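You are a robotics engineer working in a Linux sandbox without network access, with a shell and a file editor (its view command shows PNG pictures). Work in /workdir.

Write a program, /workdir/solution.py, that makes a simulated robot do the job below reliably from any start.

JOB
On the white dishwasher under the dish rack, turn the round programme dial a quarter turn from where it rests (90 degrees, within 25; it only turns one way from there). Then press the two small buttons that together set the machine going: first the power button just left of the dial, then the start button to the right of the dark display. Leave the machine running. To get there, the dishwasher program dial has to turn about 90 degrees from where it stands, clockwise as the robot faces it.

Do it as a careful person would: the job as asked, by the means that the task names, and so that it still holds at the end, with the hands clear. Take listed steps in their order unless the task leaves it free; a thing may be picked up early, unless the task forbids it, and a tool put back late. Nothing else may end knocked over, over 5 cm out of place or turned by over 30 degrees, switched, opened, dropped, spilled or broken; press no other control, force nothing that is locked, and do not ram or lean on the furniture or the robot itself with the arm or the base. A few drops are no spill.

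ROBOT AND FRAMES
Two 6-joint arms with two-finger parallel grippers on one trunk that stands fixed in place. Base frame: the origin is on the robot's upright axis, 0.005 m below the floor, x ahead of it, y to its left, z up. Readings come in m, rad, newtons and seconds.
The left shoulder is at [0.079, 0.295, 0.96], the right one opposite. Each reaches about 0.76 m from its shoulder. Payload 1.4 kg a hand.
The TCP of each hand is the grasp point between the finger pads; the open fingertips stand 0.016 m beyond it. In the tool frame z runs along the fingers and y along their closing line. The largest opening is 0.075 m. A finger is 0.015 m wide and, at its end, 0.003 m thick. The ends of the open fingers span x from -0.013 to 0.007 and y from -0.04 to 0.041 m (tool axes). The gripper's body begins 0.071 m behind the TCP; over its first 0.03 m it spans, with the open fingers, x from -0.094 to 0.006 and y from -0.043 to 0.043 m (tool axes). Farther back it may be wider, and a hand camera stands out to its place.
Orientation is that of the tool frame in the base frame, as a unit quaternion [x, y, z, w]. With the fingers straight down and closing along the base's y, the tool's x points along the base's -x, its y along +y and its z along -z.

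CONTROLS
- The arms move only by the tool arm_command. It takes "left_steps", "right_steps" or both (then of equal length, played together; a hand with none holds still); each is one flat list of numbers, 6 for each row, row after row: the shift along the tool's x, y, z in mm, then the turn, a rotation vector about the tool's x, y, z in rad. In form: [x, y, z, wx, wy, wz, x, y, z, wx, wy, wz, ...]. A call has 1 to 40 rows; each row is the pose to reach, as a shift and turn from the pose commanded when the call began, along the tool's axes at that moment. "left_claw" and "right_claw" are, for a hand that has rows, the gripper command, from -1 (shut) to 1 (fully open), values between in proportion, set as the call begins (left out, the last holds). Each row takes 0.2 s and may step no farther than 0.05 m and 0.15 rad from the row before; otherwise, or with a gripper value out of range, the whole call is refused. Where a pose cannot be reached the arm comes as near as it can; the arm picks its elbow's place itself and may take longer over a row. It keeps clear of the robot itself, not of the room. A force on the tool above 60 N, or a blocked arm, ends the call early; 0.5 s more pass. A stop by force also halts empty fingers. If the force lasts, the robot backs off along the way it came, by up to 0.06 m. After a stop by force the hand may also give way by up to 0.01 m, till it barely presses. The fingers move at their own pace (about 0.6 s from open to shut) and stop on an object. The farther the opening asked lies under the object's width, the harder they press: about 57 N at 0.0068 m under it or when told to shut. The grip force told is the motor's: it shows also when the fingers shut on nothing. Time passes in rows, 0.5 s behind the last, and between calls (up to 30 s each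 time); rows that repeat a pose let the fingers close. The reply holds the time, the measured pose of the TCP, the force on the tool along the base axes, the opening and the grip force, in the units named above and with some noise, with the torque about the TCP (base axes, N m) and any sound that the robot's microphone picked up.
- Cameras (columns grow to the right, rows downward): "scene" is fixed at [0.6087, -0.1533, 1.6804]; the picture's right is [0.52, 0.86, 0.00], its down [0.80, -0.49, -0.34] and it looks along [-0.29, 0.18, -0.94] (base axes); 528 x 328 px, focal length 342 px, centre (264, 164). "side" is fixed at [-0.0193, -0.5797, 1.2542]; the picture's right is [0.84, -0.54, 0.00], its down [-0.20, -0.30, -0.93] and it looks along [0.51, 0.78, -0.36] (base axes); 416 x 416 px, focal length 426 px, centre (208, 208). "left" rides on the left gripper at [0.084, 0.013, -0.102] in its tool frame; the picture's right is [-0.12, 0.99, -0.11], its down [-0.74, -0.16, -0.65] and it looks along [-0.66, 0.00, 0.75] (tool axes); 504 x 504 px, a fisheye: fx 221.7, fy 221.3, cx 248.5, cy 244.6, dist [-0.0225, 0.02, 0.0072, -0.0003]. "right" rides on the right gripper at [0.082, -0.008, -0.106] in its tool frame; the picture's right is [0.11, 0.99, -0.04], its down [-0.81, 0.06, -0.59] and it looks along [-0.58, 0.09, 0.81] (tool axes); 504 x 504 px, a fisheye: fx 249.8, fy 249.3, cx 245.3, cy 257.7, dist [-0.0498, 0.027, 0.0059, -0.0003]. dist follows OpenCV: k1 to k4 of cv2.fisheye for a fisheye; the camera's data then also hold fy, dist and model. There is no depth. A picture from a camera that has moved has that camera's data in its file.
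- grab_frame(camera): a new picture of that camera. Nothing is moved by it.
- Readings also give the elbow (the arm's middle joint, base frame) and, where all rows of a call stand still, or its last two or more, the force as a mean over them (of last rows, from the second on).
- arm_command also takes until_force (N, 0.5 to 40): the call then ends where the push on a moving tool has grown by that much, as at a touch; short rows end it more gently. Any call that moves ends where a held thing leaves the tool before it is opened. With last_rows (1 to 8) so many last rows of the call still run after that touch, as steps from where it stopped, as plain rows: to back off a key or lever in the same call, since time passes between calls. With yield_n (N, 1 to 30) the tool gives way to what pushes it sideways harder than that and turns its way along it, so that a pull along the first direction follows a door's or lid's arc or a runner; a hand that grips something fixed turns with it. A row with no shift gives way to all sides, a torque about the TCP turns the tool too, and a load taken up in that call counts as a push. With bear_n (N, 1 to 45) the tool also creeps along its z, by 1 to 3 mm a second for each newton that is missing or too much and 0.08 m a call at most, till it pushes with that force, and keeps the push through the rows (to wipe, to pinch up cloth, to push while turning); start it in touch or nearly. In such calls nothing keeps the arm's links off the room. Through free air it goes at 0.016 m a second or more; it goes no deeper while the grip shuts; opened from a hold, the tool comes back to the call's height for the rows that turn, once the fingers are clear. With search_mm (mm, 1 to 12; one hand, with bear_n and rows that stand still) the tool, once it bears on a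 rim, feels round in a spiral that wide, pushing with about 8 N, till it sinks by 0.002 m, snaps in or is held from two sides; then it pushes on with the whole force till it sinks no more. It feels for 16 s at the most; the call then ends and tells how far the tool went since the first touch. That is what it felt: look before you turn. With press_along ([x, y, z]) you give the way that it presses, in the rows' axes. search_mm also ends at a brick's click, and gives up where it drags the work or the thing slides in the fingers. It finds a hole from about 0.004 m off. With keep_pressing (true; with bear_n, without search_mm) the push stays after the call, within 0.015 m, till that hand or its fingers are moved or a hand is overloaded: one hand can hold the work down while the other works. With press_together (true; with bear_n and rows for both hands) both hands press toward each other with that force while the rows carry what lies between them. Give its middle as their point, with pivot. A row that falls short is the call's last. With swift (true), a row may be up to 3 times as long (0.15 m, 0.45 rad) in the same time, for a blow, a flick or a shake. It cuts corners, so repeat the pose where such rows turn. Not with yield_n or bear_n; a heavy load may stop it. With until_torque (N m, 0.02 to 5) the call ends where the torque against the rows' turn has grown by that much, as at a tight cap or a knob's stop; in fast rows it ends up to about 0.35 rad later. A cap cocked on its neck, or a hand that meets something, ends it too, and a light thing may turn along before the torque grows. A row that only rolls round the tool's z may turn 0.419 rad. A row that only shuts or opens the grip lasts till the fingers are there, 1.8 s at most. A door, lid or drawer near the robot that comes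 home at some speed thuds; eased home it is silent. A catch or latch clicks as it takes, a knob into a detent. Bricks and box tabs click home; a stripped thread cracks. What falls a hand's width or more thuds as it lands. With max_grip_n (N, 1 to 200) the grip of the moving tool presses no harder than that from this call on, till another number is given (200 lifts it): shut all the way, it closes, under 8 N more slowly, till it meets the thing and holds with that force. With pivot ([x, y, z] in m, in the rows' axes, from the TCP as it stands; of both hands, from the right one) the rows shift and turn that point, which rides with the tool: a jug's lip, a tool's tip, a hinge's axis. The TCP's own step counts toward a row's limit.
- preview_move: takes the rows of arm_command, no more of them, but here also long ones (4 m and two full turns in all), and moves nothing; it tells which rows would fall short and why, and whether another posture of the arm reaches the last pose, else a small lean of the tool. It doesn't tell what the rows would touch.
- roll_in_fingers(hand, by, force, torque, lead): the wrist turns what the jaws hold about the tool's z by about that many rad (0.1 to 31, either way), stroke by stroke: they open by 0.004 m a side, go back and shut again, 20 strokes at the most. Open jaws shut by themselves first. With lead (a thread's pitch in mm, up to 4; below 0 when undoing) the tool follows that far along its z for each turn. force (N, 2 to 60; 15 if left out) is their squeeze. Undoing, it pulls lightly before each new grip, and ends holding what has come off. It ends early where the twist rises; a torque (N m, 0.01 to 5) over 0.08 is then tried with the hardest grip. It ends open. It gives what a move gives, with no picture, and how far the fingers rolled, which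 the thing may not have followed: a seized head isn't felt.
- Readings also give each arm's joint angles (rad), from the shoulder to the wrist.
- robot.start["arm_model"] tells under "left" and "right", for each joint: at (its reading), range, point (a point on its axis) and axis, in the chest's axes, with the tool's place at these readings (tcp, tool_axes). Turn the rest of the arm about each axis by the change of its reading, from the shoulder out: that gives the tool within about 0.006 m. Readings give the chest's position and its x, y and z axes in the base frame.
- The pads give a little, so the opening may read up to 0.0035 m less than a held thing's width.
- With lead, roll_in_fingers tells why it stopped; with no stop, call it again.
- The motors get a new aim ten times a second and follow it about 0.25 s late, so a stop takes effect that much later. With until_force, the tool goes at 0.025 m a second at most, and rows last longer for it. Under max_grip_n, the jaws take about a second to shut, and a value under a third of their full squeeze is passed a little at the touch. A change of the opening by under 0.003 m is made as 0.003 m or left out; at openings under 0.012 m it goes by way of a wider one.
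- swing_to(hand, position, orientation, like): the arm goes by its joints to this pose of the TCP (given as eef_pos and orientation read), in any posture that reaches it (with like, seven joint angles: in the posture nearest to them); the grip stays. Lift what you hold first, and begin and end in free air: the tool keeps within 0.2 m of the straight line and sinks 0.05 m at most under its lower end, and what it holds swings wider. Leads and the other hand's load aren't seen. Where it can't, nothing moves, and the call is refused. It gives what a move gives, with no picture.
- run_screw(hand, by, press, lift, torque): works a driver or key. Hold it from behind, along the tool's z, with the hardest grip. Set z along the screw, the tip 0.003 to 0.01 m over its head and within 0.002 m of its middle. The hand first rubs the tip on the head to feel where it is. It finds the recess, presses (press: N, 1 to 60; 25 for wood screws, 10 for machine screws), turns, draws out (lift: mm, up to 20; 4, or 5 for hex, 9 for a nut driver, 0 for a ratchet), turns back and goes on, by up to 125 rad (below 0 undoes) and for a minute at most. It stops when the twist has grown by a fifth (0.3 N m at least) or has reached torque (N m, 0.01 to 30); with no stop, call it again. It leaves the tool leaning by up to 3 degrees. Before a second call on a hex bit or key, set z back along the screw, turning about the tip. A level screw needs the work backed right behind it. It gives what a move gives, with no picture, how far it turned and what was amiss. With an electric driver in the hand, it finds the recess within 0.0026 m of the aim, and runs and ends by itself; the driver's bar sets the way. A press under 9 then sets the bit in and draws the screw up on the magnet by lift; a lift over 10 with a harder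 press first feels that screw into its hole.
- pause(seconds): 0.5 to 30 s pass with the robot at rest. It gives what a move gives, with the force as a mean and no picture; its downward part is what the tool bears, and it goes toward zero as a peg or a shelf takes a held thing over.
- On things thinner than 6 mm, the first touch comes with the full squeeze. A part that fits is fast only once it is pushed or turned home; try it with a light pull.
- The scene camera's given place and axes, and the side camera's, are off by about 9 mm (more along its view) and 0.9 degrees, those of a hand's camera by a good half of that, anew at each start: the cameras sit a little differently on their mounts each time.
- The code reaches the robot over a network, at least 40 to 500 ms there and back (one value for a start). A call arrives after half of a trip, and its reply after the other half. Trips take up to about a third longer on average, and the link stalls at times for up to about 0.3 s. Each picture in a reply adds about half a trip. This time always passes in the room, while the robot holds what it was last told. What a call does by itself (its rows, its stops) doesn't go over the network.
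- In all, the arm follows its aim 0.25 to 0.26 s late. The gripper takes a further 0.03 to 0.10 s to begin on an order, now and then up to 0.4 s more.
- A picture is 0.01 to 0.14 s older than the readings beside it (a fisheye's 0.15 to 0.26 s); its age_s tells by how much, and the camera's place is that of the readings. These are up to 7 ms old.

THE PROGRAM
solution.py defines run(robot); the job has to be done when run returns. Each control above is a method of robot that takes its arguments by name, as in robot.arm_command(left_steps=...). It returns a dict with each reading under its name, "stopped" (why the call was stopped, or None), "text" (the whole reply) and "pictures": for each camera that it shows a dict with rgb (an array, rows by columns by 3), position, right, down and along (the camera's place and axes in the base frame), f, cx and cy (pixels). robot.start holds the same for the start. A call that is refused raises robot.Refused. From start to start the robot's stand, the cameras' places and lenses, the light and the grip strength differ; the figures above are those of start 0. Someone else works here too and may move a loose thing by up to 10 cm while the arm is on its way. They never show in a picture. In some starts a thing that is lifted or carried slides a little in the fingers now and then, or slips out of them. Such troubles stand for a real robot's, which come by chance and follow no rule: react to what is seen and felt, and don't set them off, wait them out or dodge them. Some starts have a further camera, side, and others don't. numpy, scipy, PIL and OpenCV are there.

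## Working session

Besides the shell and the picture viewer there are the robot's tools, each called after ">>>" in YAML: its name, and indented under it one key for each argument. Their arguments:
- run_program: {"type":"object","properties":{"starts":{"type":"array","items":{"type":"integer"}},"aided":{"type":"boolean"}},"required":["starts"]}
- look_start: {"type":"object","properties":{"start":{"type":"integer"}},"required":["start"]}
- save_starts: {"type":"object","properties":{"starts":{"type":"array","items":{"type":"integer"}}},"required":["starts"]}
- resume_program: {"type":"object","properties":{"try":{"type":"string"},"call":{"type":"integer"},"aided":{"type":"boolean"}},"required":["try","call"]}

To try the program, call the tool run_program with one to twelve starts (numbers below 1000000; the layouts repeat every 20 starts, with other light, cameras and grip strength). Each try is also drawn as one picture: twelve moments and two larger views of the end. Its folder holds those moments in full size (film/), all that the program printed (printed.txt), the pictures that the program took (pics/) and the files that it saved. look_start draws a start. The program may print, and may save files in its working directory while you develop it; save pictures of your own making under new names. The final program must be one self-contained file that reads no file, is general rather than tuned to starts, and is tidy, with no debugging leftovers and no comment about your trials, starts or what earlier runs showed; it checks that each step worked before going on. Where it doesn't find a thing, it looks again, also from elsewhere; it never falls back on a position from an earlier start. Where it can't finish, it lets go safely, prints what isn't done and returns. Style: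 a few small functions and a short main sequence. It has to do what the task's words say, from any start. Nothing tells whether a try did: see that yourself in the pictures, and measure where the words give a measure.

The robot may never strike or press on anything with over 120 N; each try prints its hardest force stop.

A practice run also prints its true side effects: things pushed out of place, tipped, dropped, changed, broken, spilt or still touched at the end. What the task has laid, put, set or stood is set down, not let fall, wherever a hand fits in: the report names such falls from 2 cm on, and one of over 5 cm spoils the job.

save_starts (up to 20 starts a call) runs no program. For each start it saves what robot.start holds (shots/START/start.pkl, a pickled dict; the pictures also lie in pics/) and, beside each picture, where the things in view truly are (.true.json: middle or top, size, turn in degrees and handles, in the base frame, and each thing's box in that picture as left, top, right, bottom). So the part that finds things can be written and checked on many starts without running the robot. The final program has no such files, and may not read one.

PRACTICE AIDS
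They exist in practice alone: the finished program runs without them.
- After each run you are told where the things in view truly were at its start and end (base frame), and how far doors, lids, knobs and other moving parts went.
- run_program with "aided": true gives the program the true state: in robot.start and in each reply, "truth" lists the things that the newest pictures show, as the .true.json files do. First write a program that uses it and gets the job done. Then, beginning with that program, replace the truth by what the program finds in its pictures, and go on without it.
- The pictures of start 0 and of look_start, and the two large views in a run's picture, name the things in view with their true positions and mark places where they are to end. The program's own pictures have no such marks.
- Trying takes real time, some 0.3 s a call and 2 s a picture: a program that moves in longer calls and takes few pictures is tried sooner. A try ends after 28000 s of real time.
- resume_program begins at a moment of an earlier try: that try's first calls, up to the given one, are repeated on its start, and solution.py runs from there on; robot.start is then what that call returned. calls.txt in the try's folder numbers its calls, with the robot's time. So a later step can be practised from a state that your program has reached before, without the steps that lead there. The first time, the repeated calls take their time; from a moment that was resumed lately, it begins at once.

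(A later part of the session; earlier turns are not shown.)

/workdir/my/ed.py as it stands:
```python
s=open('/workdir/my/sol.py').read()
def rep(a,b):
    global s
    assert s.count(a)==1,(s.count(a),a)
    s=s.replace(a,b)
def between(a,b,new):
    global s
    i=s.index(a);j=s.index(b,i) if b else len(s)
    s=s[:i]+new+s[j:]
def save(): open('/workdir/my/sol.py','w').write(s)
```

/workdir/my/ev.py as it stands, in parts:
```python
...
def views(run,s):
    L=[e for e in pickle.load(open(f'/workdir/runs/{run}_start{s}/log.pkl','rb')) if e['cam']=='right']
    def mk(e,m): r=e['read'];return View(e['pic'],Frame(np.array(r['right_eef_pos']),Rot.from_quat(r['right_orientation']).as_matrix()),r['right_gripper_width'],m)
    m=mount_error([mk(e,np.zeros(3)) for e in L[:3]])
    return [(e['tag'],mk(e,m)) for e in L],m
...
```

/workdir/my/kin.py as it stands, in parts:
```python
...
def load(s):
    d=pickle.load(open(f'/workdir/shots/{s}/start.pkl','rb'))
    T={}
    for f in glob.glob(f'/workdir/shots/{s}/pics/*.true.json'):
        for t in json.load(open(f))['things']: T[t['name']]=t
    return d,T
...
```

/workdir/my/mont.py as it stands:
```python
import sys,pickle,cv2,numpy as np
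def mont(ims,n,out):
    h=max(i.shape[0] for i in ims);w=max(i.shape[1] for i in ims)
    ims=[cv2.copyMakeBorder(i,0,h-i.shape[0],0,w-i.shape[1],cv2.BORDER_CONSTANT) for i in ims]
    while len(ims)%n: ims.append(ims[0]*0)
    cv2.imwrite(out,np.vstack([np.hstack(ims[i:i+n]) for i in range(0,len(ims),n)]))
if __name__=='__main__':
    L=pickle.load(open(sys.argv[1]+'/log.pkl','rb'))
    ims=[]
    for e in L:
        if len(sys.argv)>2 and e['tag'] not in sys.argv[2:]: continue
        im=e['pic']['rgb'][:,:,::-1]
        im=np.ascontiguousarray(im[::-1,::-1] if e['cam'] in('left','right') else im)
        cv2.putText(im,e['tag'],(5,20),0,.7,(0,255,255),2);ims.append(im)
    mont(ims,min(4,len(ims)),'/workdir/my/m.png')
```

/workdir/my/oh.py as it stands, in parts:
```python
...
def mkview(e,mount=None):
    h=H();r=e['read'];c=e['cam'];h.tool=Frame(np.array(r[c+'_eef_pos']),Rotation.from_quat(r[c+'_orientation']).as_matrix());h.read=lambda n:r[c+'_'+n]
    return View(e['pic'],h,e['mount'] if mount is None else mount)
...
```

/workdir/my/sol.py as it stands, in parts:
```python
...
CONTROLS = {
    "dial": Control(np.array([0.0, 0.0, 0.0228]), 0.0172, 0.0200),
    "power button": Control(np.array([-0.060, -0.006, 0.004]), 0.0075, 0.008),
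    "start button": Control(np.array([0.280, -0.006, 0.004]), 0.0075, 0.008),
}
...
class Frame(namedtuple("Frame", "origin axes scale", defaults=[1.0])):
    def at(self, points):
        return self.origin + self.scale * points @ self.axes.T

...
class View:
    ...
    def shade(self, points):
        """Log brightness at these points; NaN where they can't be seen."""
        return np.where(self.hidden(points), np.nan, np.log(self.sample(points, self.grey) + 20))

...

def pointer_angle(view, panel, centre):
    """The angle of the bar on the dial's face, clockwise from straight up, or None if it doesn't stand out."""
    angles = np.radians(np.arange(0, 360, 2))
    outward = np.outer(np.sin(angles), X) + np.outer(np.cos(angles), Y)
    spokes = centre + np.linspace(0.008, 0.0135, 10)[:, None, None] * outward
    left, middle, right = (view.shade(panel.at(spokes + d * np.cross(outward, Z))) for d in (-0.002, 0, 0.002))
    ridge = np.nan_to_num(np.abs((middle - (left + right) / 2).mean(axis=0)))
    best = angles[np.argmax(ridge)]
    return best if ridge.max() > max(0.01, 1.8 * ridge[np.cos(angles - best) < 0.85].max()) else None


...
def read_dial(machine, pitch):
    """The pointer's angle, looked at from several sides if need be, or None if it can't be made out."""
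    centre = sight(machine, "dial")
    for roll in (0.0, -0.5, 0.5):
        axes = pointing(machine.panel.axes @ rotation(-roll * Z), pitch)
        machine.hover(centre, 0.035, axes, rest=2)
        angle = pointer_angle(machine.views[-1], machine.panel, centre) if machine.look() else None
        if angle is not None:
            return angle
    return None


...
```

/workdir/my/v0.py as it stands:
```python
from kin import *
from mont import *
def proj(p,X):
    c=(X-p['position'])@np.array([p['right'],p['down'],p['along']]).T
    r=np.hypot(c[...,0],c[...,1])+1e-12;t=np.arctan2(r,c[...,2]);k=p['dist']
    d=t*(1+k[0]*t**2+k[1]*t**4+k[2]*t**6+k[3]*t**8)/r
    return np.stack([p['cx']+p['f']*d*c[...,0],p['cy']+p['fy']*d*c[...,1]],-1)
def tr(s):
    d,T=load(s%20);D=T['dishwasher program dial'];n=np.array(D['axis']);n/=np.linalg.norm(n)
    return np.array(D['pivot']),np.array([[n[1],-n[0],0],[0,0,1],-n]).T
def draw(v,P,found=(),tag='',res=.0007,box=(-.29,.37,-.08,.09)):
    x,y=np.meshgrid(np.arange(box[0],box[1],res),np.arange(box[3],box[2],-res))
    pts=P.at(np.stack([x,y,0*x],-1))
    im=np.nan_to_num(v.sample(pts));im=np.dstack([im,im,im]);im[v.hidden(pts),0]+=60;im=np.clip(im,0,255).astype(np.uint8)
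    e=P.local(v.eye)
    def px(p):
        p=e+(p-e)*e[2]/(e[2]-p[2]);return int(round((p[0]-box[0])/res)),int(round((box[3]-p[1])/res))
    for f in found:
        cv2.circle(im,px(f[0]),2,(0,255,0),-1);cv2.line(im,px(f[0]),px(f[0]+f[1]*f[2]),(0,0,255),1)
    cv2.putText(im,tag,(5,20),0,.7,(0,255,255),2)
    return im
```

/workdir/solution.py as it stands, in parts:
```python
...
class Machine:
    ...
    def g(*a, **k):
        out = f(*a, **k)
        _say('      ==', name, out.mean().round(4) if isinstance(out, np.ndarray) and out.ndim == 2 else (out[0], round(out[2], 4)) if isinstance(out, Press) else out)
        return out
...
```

View /workdir/my/m.png

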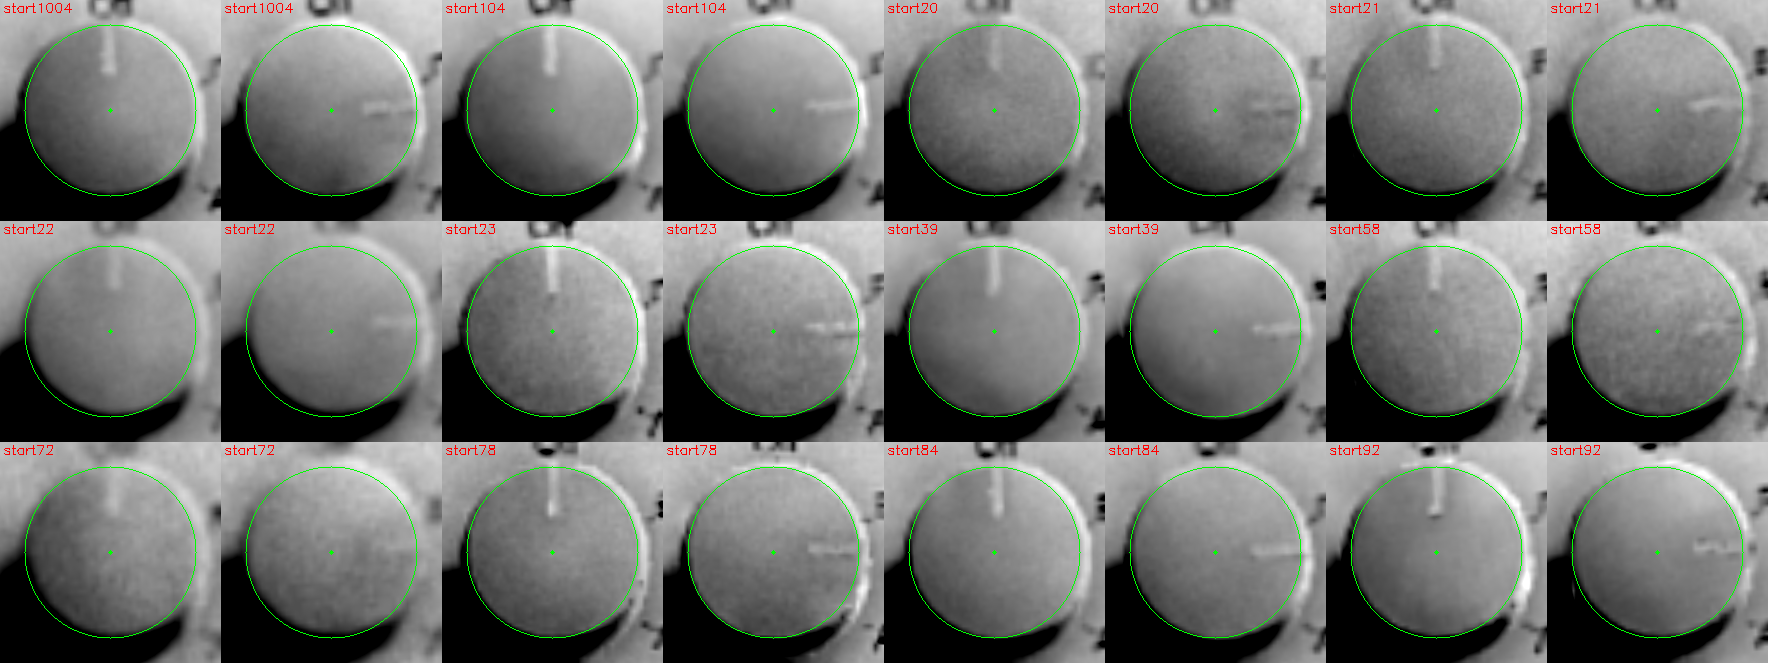

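```bash
cd /workdir/my; python3 - <<'EOF'
import pickle
from sol import *
from oh import mkview
D=pickle.load(open('ptr.pkl','rb'))
def pa(view,panel,centre):
    angles = np.radians(np.arange(0, 360, 2))
    outward = np.outer(np.sin(angles), X) + np.outer(np.cos(angles), Y)
    spokes = centre + np.linspace(0.008, 0.0135, 10)[:, None, None] * outward
    left, middle, right = (view.shade(panel.at(spokes + d * np.cross(outward, Z))) for d in (-0.002, 0, 0.002))
    ridge = np.nan_to_num(np.abs((middle - (left + right) / 2).mean(axis=0)))
    best = angles[np.argmax(ridge)]
    rest=np.where(np.cos(angles - best) < 0.85,ridge,0);b2=angles[np.argmax(rest)]
    return (np.degrees(best)+90)%360-90,ridge.max(),ridge.max()/rest.max(),rest.max(),rest.max()/rest[np.cos(angles-b2)<.85].max()
for name in ('sighted','model'):
    R=np.array([pa(mkview(e),Frame(*e['panel']),c if name=='sighted' else CONTROLS['dial'].face) for run,k,e,c,l in D])
    for sel in (R[:,0]<45,R[:,0]>=45):
        r=R[sel];print(name,len(r),'angle %.1f +- %.1f [%.0f %.0f]'%(r[:,0].mean(),r[:,0].std(),r[:,0].min(),r[:,0].max()),'ridge',np.sort(r[:,1])[:3].round(3),'ratio',np.sort(r[:,2])[:4].round(1),'noise max %.3f noise ratio'%r[:,3].max(),np.sort(r[:,4])[-3:].round(2))
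EOF
```

```text
sighted 29 angle 0.3 +- 1.8 [-2 4] ridge [0.02  0.035 0.036] ratio [1.6 2.7 3.  3.6] noise max 0.016 noise ratio [1.5  1.53 1.83]
sighted 27 angle 84.7 +- 2.2 [80 88] ridge [0.019 0.019 0.028] ratio [2.1 2.1 2.3 2.8] noise max 0.021 noise ratio [1.41 1.44 1.73]
model 29 angle 0.4 +- 2.0 [-4 4] ridge [0.02  0.035 0.036] ratio [1.6 2.7 2.8 3.2] noise max 0.017 noise ratio [1.45 1.53 1.69]
model 27 angle 87.4 +- 1.8 [84 92] ridge [0.02  0.022 0.029] ratio [2.2 2.3 2.3 2.9] noise max 0.020 noise ratio [1.56 1.61 1.93]
```

```bash
cd /workdir/my; python3 - <<'EOF'
from ed import *
rep("def pointer_angle(view, panel, centre):","def pointer_angle(view, panel):")
rep("    spokes = centre + np.linspace","    spokes = CONTROLS[\"dial\"].face + np.linspace")
rep("max(0.01, 1.8 * ridge[","max(0.015, 2 * ridge[")
rep("pointer_angle(machine.views[-1], machine.panel, centre)","pointer_angle(machine.views[-1], machine.panel)")
save()
EOF
cd /workdir; cp my/sol.py solution.py; python3 -c "import solution"; python3 -m pyflakes solution.py 2>/dev/null; wc -l solution.py; awk 'length>120' solution.py; grep -n "print\|open(\|pickle\|truth\|#" solution.py; sed -n '/^def pointer_angle/,/^def lit_digits/p;/^def read_dial/,/^def twist_dial/p;/^def press(/,$p' solution.py
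```

```text
623 solution.py
16:# The shape of the machine's front at scale 1: origin at the foot of the dial, x right, y up, z toward the robot.
18:Edge = namedtuple("Edge", "middle normal length blur is_seam")  # a step's normal points to its dark side
36:# In the tool's frame: the middle of the fingers' ends, their corner that faces the camera, and the wrist.
41:EASY_REACH = 0.57  # from the shoulder to the wrist
43:# Places (position, yaw, pitch) close to the robot: where an idle hand waits, and from where the right one searches.
52:# Stations (x, y, gap, yaw) before the panel at which a hand takes its measure.
68:# Geometry
105:# The arms and their cameras
210:# Finding and reading the panel in a picture
417:# The steps of the job
543:    step = min(0.001 / squareness ** 2, 0.003)  # the arm is stiff lengthwise and soft sideways
605:        print(f"The hand could not draw back: {refusal}")
623:        print(f"Not done: {', '.join(to_do)}. Reason: {trouble}")
def pointer_angle(view, panel):
    """The angle of the bar on the dial's face, clockwise from straight up, or None if it doesn't stand out."""
    angles = np.radians(np.arange(0, 360, 2))
    outward = np.outer(np.sin(angles), X) + np.outer(np.cos(angles), Y)
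    spokes = CONTROLS["dial"].face + np.linspace(0.008, 0.0135, 10)[:, None, None] * outward
    left, middle, right = (view.shade(panel.at(spokes + d * np.cross(outward, Z))) for d in (-0.002, 0, 0.002))
    ridge = np.nan_to_num(np.abs((middle - (left + right) / 2).mean(axis=0)))
    best = angles[np.argmax(ridge)]
    return best if ridge.max() > max(0.015, 2 * ridge[np.cos(angles - best) < 0.85].max()) else None


def lit_digits(view, panel):
def read_dial(machine, pitch):
    """The pointer's angle, looked at from several sides if need be, or None if it can't be made out."""
    centre = sight(machine, "dial")
    for roll in (0.0, -0.5, 0.5):
        axes = pointing(machine.panel.axes @ rotation(-roll * Z), pitch)
        machine.hover(centre, 0.035, axes, rest=2)
        angle = pointer_angle(machine.views[-1], machine.panel) if machine.look() else None
        if angle is not None:
            return angle
    return None


def twist_dial(machine, angle, pitch):
def press(machine, name):
    """Push a button home once with the shut fingertips, and draw back."""
    machine.hand.move(claw=-1)
    spot, axes, _ = plan_press(machine, machine.hand, name)
    line_up(machine, spot, axes, (0.06, 0.038, 0.022, 0.009), 0.004)
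    if creep(machine, spot, steps=30, force=35):
        creep(machine, spot, steps=4, force=25)
    back_off(machine, 0.07)


def read_display(machine, gap):
    """The lit digits, seen with the fingers above the display so that they don't cover it."""
    yaw = APPROACHES[machine.hand.side][-1][-1] - 0.1
    for aside in (0.03, 0.08, 0.0):
        machine.hover(DISPLAY + 0.035 * Y - aside * X, gap, pointing(machine.panel.axes, 0.3, yaw), rest=2)
        if machine.look():
            return lit_digits(machine.views[-1], machine.panel)
    raise Unfinished("the display was not seen")


def display_is_lit(machine):
    return read_display(machine, 0.08).mean() > 0.05


def display_counts_down(machine):
    """Watch from a place clear of the machine whether the digits change."""
    first = read_display(machine, 0.135)
    for _ in range(5):
        machine.hand.robot.pause(seconds=1.5)
        changed = ndimage.binary_opening(first ^ lit_digits(machine.picture(), machine.panel), np.ones((3, 3)))
        if changed.mean() > 0.01:
            return True
    return False


def press_until(machine, name, worked):
    for _ in range(TRIES):
        press(machine, name)
        if worked(machine):
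            return
    raise Unfinished(f"the display did not answer the {name}")


def let_go(machine):
    """Release whatever is held and leave the panel."""
    hand = machine.hand
    try:
        if hand.read("gripper_width") > 0.005:
            hand.move(claw=1, max_grip_n=200, rest=3)
        if machine.panel:
            back_off(machine, 0.07)
    except hand.robot.Refused as refusal:
        print(f"The hand could not draw back: {refusal}")


def run(robot):
    left, machine = Hand(robot, "left"), Machine(Hand(robot, "right"))
    to_do = ["turn the dial", "press the power button", "press the start button"]
    try:
        left.visit(*RESTS["left"])
        find_machine(machine)
        take_measure(machine)
        turn_dial(machine)
        to_do.pop(0)
        press_until(machine, "power button", display_is_lit)
        to_do.pop(0)
        choose_hand(machine, left, "start button")
        press_until(machine, "start button", display_counts_down)
    except (Unfinished, robot.Refused) as trouble:
        let_go(machine)
        print(f"Not done: {', '.join(to_do)}. Reason: {trouble}")
```

>>> run_program:
  starts: [73100,41201,88302,56403,29504,61605,97706,13807,35908,80112,47218,66313]

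```text
start 73100: the program ran to its end; ended at 122 s after 82 calls; force stops 0; side effects: none; picture: runs/016_start73100/film.png
truly, at the start (base frame, m): dishwasher program dial middle [0.477, 0.145, 0.842], turned to 0.0 degrees (shut 0.0, open 240.0); dishwasher power button middle [0.444, 0.201, 0.835], slid to -0.0 (shut 0.0, open 0.002); water glass middle [0.564, 0.372, 1.055], turned -141.0 degrees; water glass middle [0.643, 0.437, 1.055], turned -141.0 degrees; red cup middle [0.551, 0.257, 1.042], turned -141.0 degrees; water glass middle [0.722, 0.502, 1.055], turned -141.0 degrees; dish rack middle [0.694, 0.326, 1.042], turned -141.0 degrees
truly, at the end (base frame, m): dishwasher program dial middle [0.477, 0.145, 0.842], turned to 89.6 degrees (shut 0.0, open 240.0); dishwasher power button middle [0.444, 0.201, 0.835], slid to -0.0 (shut 0.0, open 0.002); dishwasher start button middle [0.676, -0.082, 0.835], slid to -0.0 (shut 0.0, open 0.002); red cup middle [0.551, 0.257, 1.042], turned -141.0 degrees; water glass middle [0.564, 0.372, 1.055], turned -141.0 degrees; water glass middle [0.643, 0.437, 1.055], turned -141.0 degrees
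truly, parts that move: dishwasher program dial turns from 0 (shut) to 240 (open) degrees: 0 at the start, 0 to 89.6 on the way, 89.6 at the end; dishwasher power button slides from 0 (shut) to 2 (open) mm: -0 at the start, -0 to 2.2 on the way, -0 at the end; dishwasher start button slides from 0 (shut) to 2 (open) mm: -0 at the start, -0 to 2.2 on the way, -0 at the end; dishwasher door turns from 0 (shut) to 88 (open) degrees: -0 at the start, -0 to -0 on the way, -0 at the end

start 41201: the program ran to its end; ended at 103 s after 76 calls; force stops 0; side effects: none; picture: runs/016_start41201/film.png
truly, at the start (base frame, m): dishwasher program dial middle [0.511, 0.186, 0.844], turned to 0.0 degrees (shut 0.0, open 240.0); dishwasher power button middle [0.477, 0.242, 0.838], slid to -0.0 (shut 0.0, open 0.002); dishwasher start button middle [0.713, -0.038, 0.838], slid to -0.0 (shut 0.0, open 0.002); red cup middle [0.583, 0.3, 1.044], turned -140.0 degrees; water glass middle [0.595, 0.415, 1.057], turned -140.0 degrees; dish rack middle [0.725, 0.37, 1.045], turned -140.0 degrees; water glass middle [0.673, 0.48, 1.057], turned -140.0 degrees
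truly, at the end (base frame, m): dishwasher program dial middle [0.511, 0.186, 0.844], turned to 87.5 degrees (shut 0.0, open 240.0); dishwasher power button middle [0.477, 0.242, 0.838], slid to -0.0 (shut 0.0, open 0.002); dishwasher start button middle [0.713, -0.038, 0.838], slid to -0.0 (shut 0.0, open 0.002); red cup middle [0.583, 0.3, 1.044], turned -140.0 degrees; water glass middle [0.595, 0.415, 1.057], turned -140.0 degrees; dishwasher door middle [0.577, 0.186, 0.511], turned to -0.0 degrees (shut 0.0, open 88.0)
truly, parts that move: dishwasher program dial turns from 0 (shut) to 240 (open) degrees: 0 at the start, 0 to 87.5 on the way, 87.5 at the end; dishwasher power button slides from 0 (shut) to 2 (open) mm: -0 at the start, -0 to 2.2 on the way, -0 at the end; dishwasher start button slides from 0 (shut) to 2 (open) mm: -0 at the start, -0 to 2.2 on the way, -0 at the end; dishwasher door turns from 0 (shut) to 88 (open) degrees: -0 at the start, -0 to -0 on the way, -0 at the end

start 88302: the program ran to its end; ended at 103 s after 76 calls; force stops 0; side effects: none; picture: runs/016_start88302/film.png
truly, at the start (base frame, m): dishwasher program dial middle [0.543, 0.092, 0.728], turned to 0.0 degrees (shut 0.0, open 240.0); dishwasher power button middle [0.513, 0.139, 0.722], slid to -0.0 (shut 0.0, open 0.002); dishwasher start button middle [0.717, -0.1, 0.722], slid to -0.0 (shut 0.0, open 0.002); washing-up liquid middle [0.591, 0.767, 0.911], turned -70.0 degrees; water glass middle [0.614, 0.288, 0.911], turned -140.0 degrees; cold tap lever middle [0.542, 0.842, 0.906], turned to 0.0 degrees (shut 0.0, open 90.0); water glass middle [0.681, 0.345, 0.911], turned -140.0 degrees; soap dispenser middle [0.653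, 0.809, 0.912], turned -34.0 degrees; red cup middle [0.605, 0.189, 0.9], turned -140.0 degrees; water glass middle [0.748, 0.402, 0.911], turned -140.0 degrees
truly, at the end (base frame, m): dishwasher program dial middle [0.543, 0.092, 0.728], turned to 88.1 degrees (shut 0.0, open 240.0); dishwasher power button middle [0.513, 0.139, 0.722], slid to -0.0 (shut 0.0, open 0.002); dishwasher start button middle [0.717, -0.1, 0.722], slid to -0.0 (shut 0.0, open 0.002); red cup middle [0.605, 0.189, 0.9], turned -140.0 degrees; dishwasher door middle [0.6, 0.092, 0.441], turned to -0.0 degrees (shut 0.0, open 88.0); dish rack middle [0.727, 0.251, 0.9], turned -140.0 degrees; water glass middle [0.614, 0.288, 0.911], turned -140.0 degrees
truly, parts that move: dishwasher program dial turns from 0 (shut) to 240 (open) degrees: 0 at the start, 0 to 88.1 on the way, 88.1 at the end; dishwasher power button slides from 0 (shut) to 2 (open) mm: -0 at the start, -0 to 1.9 on the way, -0 at the end; dishwasher start button slides from 0 (shut) to 2 (open) mm: -0 at the start, -0 to 1.9 on the way, -0 at the end; cold tap lever turns from 0 (shut) to 90 (open) degrees: 0 at the start, 0 to 0 on the way, 0 at the end; dishwasher door turns from 0 (shut) to 88 (open) degrees: -0 at the start, -0 to -0 on the way, -0 at the end

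start 56403: the program ran to its end; ended at 83 s after 69 calls; force stops 0; side effects: none; picture: runs/016_start56403/film.png
truly, at the start (base frame, m): dishwasher program dial middle [0.535, 0.066, 0.741], turned to 0.0 degrees (shut 0.0, open 240.0); dishwasher power button middle [0.507, 0.116, 0.736], slid to -0.0 (shut 0.0, open 0.002); dishwasher start button middle [0.709, -0.14, 0.736], slid to -0.0 (shut 0.0, open 0.002); red cup middle [0.603, 0.164, 0.919], turned -142.0 degrees; water glass middle [0.616, 0.266, 0.931], turned -142.0 degrees; water glass middle [0.688, 0.323, 0.931], turned -142.0 degrees; dish rack middle [0.732, 0.223, 0.92], turned -142.0 degrees
truly, at the end (base frame, m): dishwasher program dial middle [0.535, 0.066, 0.741], turned to 89.0 degrees (shut 0.0, open 240.0); dishwasher power button middle [0.507, 0.116, 0.736], slid to -0.0 (shut 0.0, open 0.002); dishwasher start button middle [0.709, -0.14, 0.736], slid to -0.0 (shut 0.0, open 0.002); red cup middle [0.603, 0.164, 0.919], turned -142.0 degrees; dishwasher door middle [0.594, 0.063, 0.444], turned to -0.0 degrees (shut 0.0, open 88.0); water glass middle [0.616, 0.266, 0.931], turned -142.0 degrees; dish rack middle [0.732, 0.223, 0.92], turned -142.0 degrees
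truly, parts that move: dishwasher program dial turns from 0 (shut) to 240 (open) degrees: 0 at the start, 0 to 89 on the way, 89 at the end; dishwasher power button slides from 0 (shut) to 2 (open) mm: -0 at the start, -0 to 1.9 on the way, -0 at the end; dishwasher start button slides from 0 (shut) to 2 (open) mm: -0 at the start, -0 to 1.9 on the way, -0 at the end; dishwasher door turns from 0 (shut) to 88 (open) degrees: -0 at the start, -0 to -0 on the way, -0 at the end

start 29504: the program ran to its end; ended at 100 s after 82 calls; force stops 0; side effects: none; picture: runs/016_start29504/film.png
truly, at the start (base frame, m): dishwasher program dial middle [0.578, 0.177, 0.744], turned to 0.0 degrees (shut 0.0, open 240.0); dishwasher power button middle [0.544, 0.225, 0.738], slid to -0.0 (shut 0.0, open 0.002); red cup middle [0.636, 0.281, 0.921], turned -136.0 degrees; water glass middle [0.639, 0.383, 0.933], turned -136.0 degrees; water glass middle [0.705, 0.446, 0.933], turned -136.0 degrees
truly, at the end (base frame, m): dishwasher program dial middle [0.578, 0.177, 0.744], turned to 88.5 degrees (shut 0.0, open 240.0); dishwasher power button middle [0.544, 0.225, 0.738], slid to -0.0 (shut 0.0, open 0.002); dishwasher start button middle [0.768, -0.01, 0.738], slid to -0.0 (shut 0.0, open 0.002); red cup middle [0.636, 0.281, 0.921], turned -136.0 degrees; dishwasher door middle [0.636, 0.18, 0.449], turned to -0.0 degrees (shut 0.0, open 88.0); dish rack middle [0.757, 0.351, 0.922], turned -136.0 degrees; water glass middle [0.639, 0.383, 0.933], turned -136.0 degrees
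truly, parts that move: dishwasher program dial turns from 0 (shut) to 240 (open) degrees: 0 at the start, 0 to 88.5 on the way, 88.5 at the end; dishwasher power button slides from 0 (shut) to 2 (open) mm: -0 at the start, -0 to 1.9 on the way, -0 at the end; dishwasher start button slides from 0 (shut) to 2 (open) mm: -0 at the start, -0 to 1.9 on the way, -0 at the end; dishwasher door turns from 0 (shut) to 88 (open) degrees: -0 at the start, -0 to -0 on the way, -0 at the end

start 61605: the program ran to its end; ended at 85 s after 73 calls; force stops 0; side effects: none; picture: runs/016_start61605/film.png
truly, at the start (base frame, m): dishwasher program dial middle [0.516, 0.204, 0.753], turned to 0.0 degrees (shut 0.0, open 240.0); dishwasher power button middle [0.479, 0.249, 0.747], slid to -0.0 (shut 0.0, open 0.002); red cup middle [0.568, 0.311, 0.931], turned -133.0 degrees; water glass middle [0.566, 0.414, 0.943], turned -133.0 degrees; dish rack middle [0.686, 0.388, 0.931], turned -133.0 degrees; water glass middle [0.628, 0.481, 0.943], turned -133.0 degrees; water glass middle [0.69, 0.547, 0.943], turned -133.0 degrees
truly, at the end (base frame, m): dishwasher program dial middle [0.516, 0.204, 0.753], turned to 87.0 degrees (shut 0.0, open 240.0); dishwasher power button middle [0.479, 0.249, 0.747], slid to -0.0 (shut 0.0, open 0.002); dishwasher start button middle [0.717, 0.026, 0.747], slid to -0.0 (shut 0.0, open 0.002); red cup middle [0.568, 0.311, 0.931], turned -133.0 degrees; water glass middle [0.566, 0.414, 0.943], turned -133.0 degrees; dishwasher door middle [0.574, 0.21, 0.456], turned to -0.0 degrees (shut 0.0, open 88.0); dish rack middle [0.686, 0.388, 0.931], turned -133.0 degrees
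truly, parts that move: dishwasher program dial turns from 0 (shut) to 240 (open) degrees: 0 at the start, 0 to 87 on the way, 87 at the end; dishwasher power button slides from 0 (shut) to 2 (open) mm: -0 at the start, -0 to 1.9 on the way, -0 at the end; dishwasher start button slides from 0 (shut) to 2 (open) mm: -0 at the start, -0 to 1.9 on the way, -0 at the end; dishwasher door turns from 0 (shut) to 88 (open) degrees: -0 at the start, -0 to 0.1 on the way, -0 at the end

start 97706: the program ran to its end; ended at 87 s after 75 calls; force stops 0; side effects: none; picture: runs/016_start97706/film.png
truly, at the start (base frame, m): dishwasher program dial middle [0.513, 0.186, 0.813], turned to 0.0 degrees (shut 0.0, open 240.0); dishwasher power button middle [0.472, 0.235, 0.807], slid to -0.0 (shut 0.0, open 0.002); dishwasher start button middle [0.737, -0.003, 0.807], slid to -0.0 (shut 0.0, open 0.002); water glass middle [0.562, 0.417, 1.02], turned -132.0 degrees; water glass middle [0.629, 0.491, 1.02], turned -132.0 degrees; red cup middle [0.567, 0.304, 1.007], turned -132.0 degrees; water glass middle [0.695, 0.565, 1.02], turned -132.0 degrees; dish rack middle [0.694, 0.391, 1.008], turned -132.0 degrees; washing-up liquid middle [0.464, 0.949, 1.019], turned -62.0 degrees
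truly, at the end (base frame, m): dishwasher program dial middle [0.513, 0.186, 0.813], turned to 87.5 degrees (shut 0.0, open 240.0); dishwasher power button middle [0.472, 0.235, 0.807], slid to -0.0 (shut 0.0, open 0.002); dishwasher start button middle [0.737, -0.003, 0.807], slid to -0.0 (shut 0.0, open 0.002); red cup middle [0.567, 0.304, 1.007], turned -132.0 degrees; water glass middle [0.562, 0.417, 1.02], turned -132.0 degrees; dishwasher door middle [0.576, 0.194, 0.489], turned to -0.0 degrees (shut 0.0, open 88.0); water glass middle [0.629, 0.491, 1.02], turned -132.0 degrees
truly, parts that move: dishwasher program dial turns from 0 (shut) to 240 (open) degrees: 0 at the start, 0 to 87.5 on the way, 87.5 at the end; dishwasher power button slides from 0 (shut) to 2 (open) mm: -0 at the start, -0 to 2.1 on the way, -0 at the end; dishwasher start button slides from 0 (shut) to 2 (open) mm: -0 at the start, -0 to 2.1 on the way, -0 at the end; dishwasher door turns from 0 (shut) to 88 (open) degrees: -0 at the start, -0 to -0 on the way, -0 at the end

start 13807: the program ran to its end; ended at 85 s after 71 calls; force stops 0; side effects: none; picture: runs/016_start13807/film.png
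truly, at the start (base frame, m): dishwasher program dial middle [0.466, 0.258, 0.814], turned to 0.0 degrees (shut 0.0, open 240.0); dishwasher power button middle [0.424, 0.305, 0.807], slid to -0.0 (shut 0.0, open 0.002); dishwasher start button middle [0.697, 0.077, 0.807], slid to -0.0 (shut 0.0, open 0.002); red cup middle [0.516, 0.379, 1.008], turned -130.0 degrees; water glass middle [0.508, 0.491, 1.021], turned -130.0 degrees; water glass middle [0.571, 0.567, 1.021], turned -130.0 degrees; dish rack middle [0.641, 0.47, 1.009], turned -130.0 degrees
truly, at the end (base frame, m): dishwasher program dial middle [0.466, 0.258, 0.814], turned to 89.3 degrees (shut 0.0, open 240.0); dishwasher power button middle [0.424, 0.305, 0.807], slid to -0.0 (shut 0.0, open 0.002); dishwasher start button middle [0.697, 0.077, 0.807], slid to -0.0 (shut 0.0, open 0.002); red cup middle [0.516, 0.379, 1.008], turned -130.0 degrees; water glass middle [0.508, 0.491, 1.021], turned -130.0 degrees; dishwasher door middle [0.53, 0.269, 0.489], turned to -0.0 degrees (shut 0.0, open 88.0); water glass middle [0.571, 0.567, 1.021], turned -130.0 degrees
truly, parts that move: dishwasher program dial turns from 0 (shut) to 240 (open) degrees: 0 at the start, 0 to 89.3 on the way, 89.3 at the end; dishwasher power button slides from 0 (shut) to 2 (open) mm: -0 at the start, -0 to 2.1 on the way, -0 at the end; dishwasher start button slides from 0 (shut) to 2 (open) mm: -0 at the start, -0 to 2.1 on the way, -0 at the end; dishwasher door turns from 0 (shut) to 88 (open) degrees: -0 at the start, -0 to -0 on the way, -0 at the end

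start 35908: the program ran to its end; ended at 102 s after 73 calls; force stops 0; side effects: none; picture: runs/016_start35908/film.png
truly, at the start (base frame, m): dishwasher program dial middle [0.55, 0.186, 0.732], turned to 0.0 degrees (shut 0.0, open 240.0); dishwasher power button middle [0.518, 0.234, 0.726], slid to -0.0 (shut 0.0, open 0.002); dishwasher start button middle [0.736, -0.006, 0.726], slid to -0.0 (shut 0.0, open 0.002); red cup middle [0.61, 0.289, 0.909], turned -138.0 degrees; water glass middle [0.616, 0.391, 0.921], turned -138.0 degrees; water glass middle [0.683, 0.452, 0.921], turned -138.0 degrees; dish rack middle [0.734, 0.356, 0.909], turned -138.0 degrees; water glass middle [0.75, 0.513, 0.921], turned -138.0 degrees
truly, at the end (base frame, m): dishwasher program dial middle [0.55, 0.186, 0.732], turned to 88.2 degrees (shut 0.0, open 240.0); dishwasher power button middle [0.518, 0.234, 0.726], slid to -0.0 (shut 0.0, open 0.002); dishwasher start button middle [0.736, -0.006, 0.726], slid to -0.0 (shut 0.0, open 0.002); red cup middle [0.61, 0.289, 0.909], turned -138.0 degrees; dishwasher door middle [0.609, 0.188, 0.437], turned to -0.0 degrees (shut 0.0, open 88.0); dish rack middle [0.734, 0.356, 0.909], turned -138.0 degrees; water glass middle [0.616, 0.391, 0.921], turned -138.0 degrees
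truly, parts that move: dishwasher program dial turns from 0 (shut) to 240 (open) degrees: 0 at the start, 0 to 88.2 on the way, 88.2 at the end; dishwasher power button slides from 0 (shut) to 2 (open) mm: -0 at the start, -0 to 1.9 on the way, -0 at the end; dishwasher start button slides from 0 (shut) to 2 (open) mm: -0 at the start, -0 to 1.9 on the way, -0 at the end; dishwasher door turns from 0 (shut) to 88 (open) degrees: -0 at the start, -0 to -0 on the way, -0 at the end

start 80112: the program ran to its end; ended at 112 s after 75 calls; force stops 0; side effects: none; picture: runs/016_start80112/film.png
truly, at the start (base frame, m): dishwasher program dial middle [0.507, 0.241, 0.718], turned to 0.0 degrees (shut 0.0, open 240.0); dishwasher power button middle [0.469, 0.282, 0.713], slid to -0.0 (shut 0.0, open 0.002); red cup middle [0.549, 0.348, 0.89], turned -129.0 degrees; water glass middle [0.539, 0.447, 0.901], turned -129.0 degrees; water glass middle [0.595, 0.516, 0.901], turned -129.0 degrees; dish rack middle [0.657, 0.431, 0.891], turned -129.0 degrees; water glass middle [0.65, 0.584, 0.901], turned -129.0 degrees
truly, at the end (base frame, m): dishwasher program dial middle [0.507, 0.241, 0.718], turned to 88.5 degrees (shut 0.0, open 240.0); dishwasher power button middle [0.469, 0.282, 0.713], slid to -0.0 (shut 0.0, open 0.002); dishwasher start button middle [0.714, 0.085, 0.713], slid to -0.0 (shut 0.0, open 0.002); red cup middle [0.549, 0.348, 0.89], turned -129.0 degrees; dishwasher door middle [0.563, 0.251, 0.432], turned to -0.0 degrees (shut 0.0, open 88.0); dish rack middle [0.657, 0.431, 0.891], turned -129.0 degrees; water glass middle [0.539, 0.447, 0.901], turned -129.0 degrees
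truly, parts that move: dishwasher program dial turns from 0 (shut) to 240 (open) degrees: 0 at the start, 0 to 88.5 on the way, 88.5 at the end; dishwasher power button slides from 0 (shut) to 2 (open) mm: -0 at the start, -0 to 1.9 on the way, -0 at the end; dishwasher start button slides from 0 (shut) to 2 (open) mm: -0 at the start, -0 to 1.9 on the way, -0 at the end; dishwasher door turns from 0 (shut) to 88 (open) degrees: -0 at the start, -0 to -0 on the way, -0 at the end

start 47218: the program ran to its end; ended at 101 s after 79 calls; force stops 0; side effects: none; picture: runs/016_start47218/film.png
truly, at the start (base frame, m): dishwasher program dial middle [0.495, 0.247, 0.743], turned to 0.0 degrees (shut 0.0, open 240.0); dishwasher power button middle [0.455, 0.29, 0.737], slid to -0.0 (shut 0.0, open 0.002); dishwasher start button middle [0.712, 0.088, 0.737], slid to -0.0 (shut 0.0, open 0.002); water glass middle [0.527, 0.462, 0.933], turned -128.0 degrees; water glass middle [0.583, 0.534, 0.933], turned -128.0 degrees; red cup middle [0.538, 0.359, 0.921], turned -128.0 degrees; washing-up liquid middle [0.405, 0.945, 0.932], turned -58.0 degrees; water glass middle [0.64, 0.606, 0.933], turned -128.0 degrees; dish rack middle [0.649, 0.447, 0.922], turned -128.0 degrees
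truly, at the end (base frame, m): dishwasher program dial middle [0.495, 0.247, 0.743], turned to 87.6 degrees (shut 0.0, open 240.0); dishwasher power button middle [0.455, 0.29, 0.737], slid to -0.0 (shut 0.0, open 0.002); dishwasher start button middle [0.712, 0.088, 0.737], slid to -0.0 (shut 0.0, open 0.002); red cup middle [0.538, 0.359, 0.921], turned -128.0 degrees; dishwasher door middle [0.553, 0.259, 0.445], turned to -0.0 degrees (shut 0.0, open 88.0); dish rack middle [0.649, 0.447, 0.922], turned -128.0 degrees; water glass middle [0.527, 0.462, 0.933], turned -128.0 degrees
truly, parts that move: dishwasher program dial turns from 0 (shut) to 240 (open) degrees: 0 at the start, 0 to 87.6 on the way, 87.6 at the end; dishwasher power button slides from 0 (shut) to 2 (open) mm: -0 at the start, -0 to 1.9 on the way, -0 at the end; dishwasher start button slides from 0 (shut) to 2 (open) mm: -0 at the start, -0 to 1.9 on the way, -0 at the end; dishwasher door turns from 0 (shut) to 88 (open) degrees: -0 at the start, -0 to 0.1 on the way, -0 at the end

start 66313: the program ran to its end; ended at 84 s after 74 calls; force stops 0; side effects: none; picture: runs/016_start66313/film.png
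truly, at the start (base frame, m): dishwasher program dial middle [0.519, 0.116, 0.835], turned to 0.0 degrees (shut 0.0, open 240.0); dishwasher power button middle [0.485, 0.172, 0.829], slid to -0.0 (shut 0.0, open 0.002); dishwasher start button middle [0.718, -0.111, 0.829], slid to -0.0 (shut 0.0, open 0.002); red cup middle [0.593, 0.228, 1.035], turned -141.0 degrees; water glass middle [0.606, 0.344, 1.049], turned -141.0 degrees
truly, at the end (base frame, m): dishwasher program dial middle [0.519, 0.116, 0.835], turned to 87.7 degrees (shut 0.0, open 240.0); dishwasher power button middle [0.485, 0.172, 0.829], slid to -0.0 (shut 0.0, open 0.002); dishwasher start button middle [0.718, -0.111, 0.829], slid to -0.0 (shut 0.0, open 0.002); red cup middle [0.593, 0.228, 1.035], turned -141.0 degrees; water glass middle [0.606, 0.344, 1.049], turned -141.0 degrees; dishwasher door middle [0.585, 0.115, 0.501], turned to -0.0 degrees (shut 0.0, open 88.0)
truly, parts that move: dishwasher program dial turns from 0 (shut) to 240 (open) degrees: 0 at the start, 0 to 87.7 on the way, 87.7 at the end; dishwasher power button slides from 0 (shut) to 2 (open) mm: -0 at the start, -0 to 2.2 on the way, -0 at the end; dishwasher start button slides from 0 (shut) to 2 (open) mm: -0 at the start, -0 to 2.2 on the way, -0 at the end; dishwasher door turns from 0 (shut) to 88 (open) degrees: -0 at the start, -0 to -0 on the way, -0 at the end
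```

```bash
cd /workdir; cat runs/016_*/printed.txt | head; ls runs/016_start80112/pics | tail -8; cd my; python3 - <<'EOF'
import glob,cv2,numpy as np
from scipy import ndimage
from mont import mont
ims=[]
for run in sorted(glob.glob('../runs/016_*')):
    fs=sorted(glob.glob(run+'/pics/*.png'))[-2:];col=[]
    for f in fs:
        im=np.ascontiguousarray(cv2.imread(f)[::-1,::-1]);g=im.astype(float)
        red=((g[...,2]>130)&(g[...,2]>g[...,1]+35)).astype(float);red[:300]=0;red[:,:130]=0;red[:,400:]=0
        y,x=np.unravel_index(np.argmax(ndimage.uniform_filter(red,(20,40))),red.shape)
        col.append(cv2.resize(cv2.getRectSubPix(im,(100,60),(float(x),float(y))),None,fx=2,fy=2,interpolation=cv2.INTER_CUBIC))
    im=np.vstack(col);cv2.putText(im,run[12:],(3,12),0,.45,(0,255,255),1);ims.append(im)
mont(ims,6,'m.png')
EOF
cmp /workdir/solution.py /workdir/my/sol.py && echo same
```

```text
073_left.json
073_left.png
076_left.json
076_left.png
091_left.json
091_left.png
093_left.json
093_left.png
same
```

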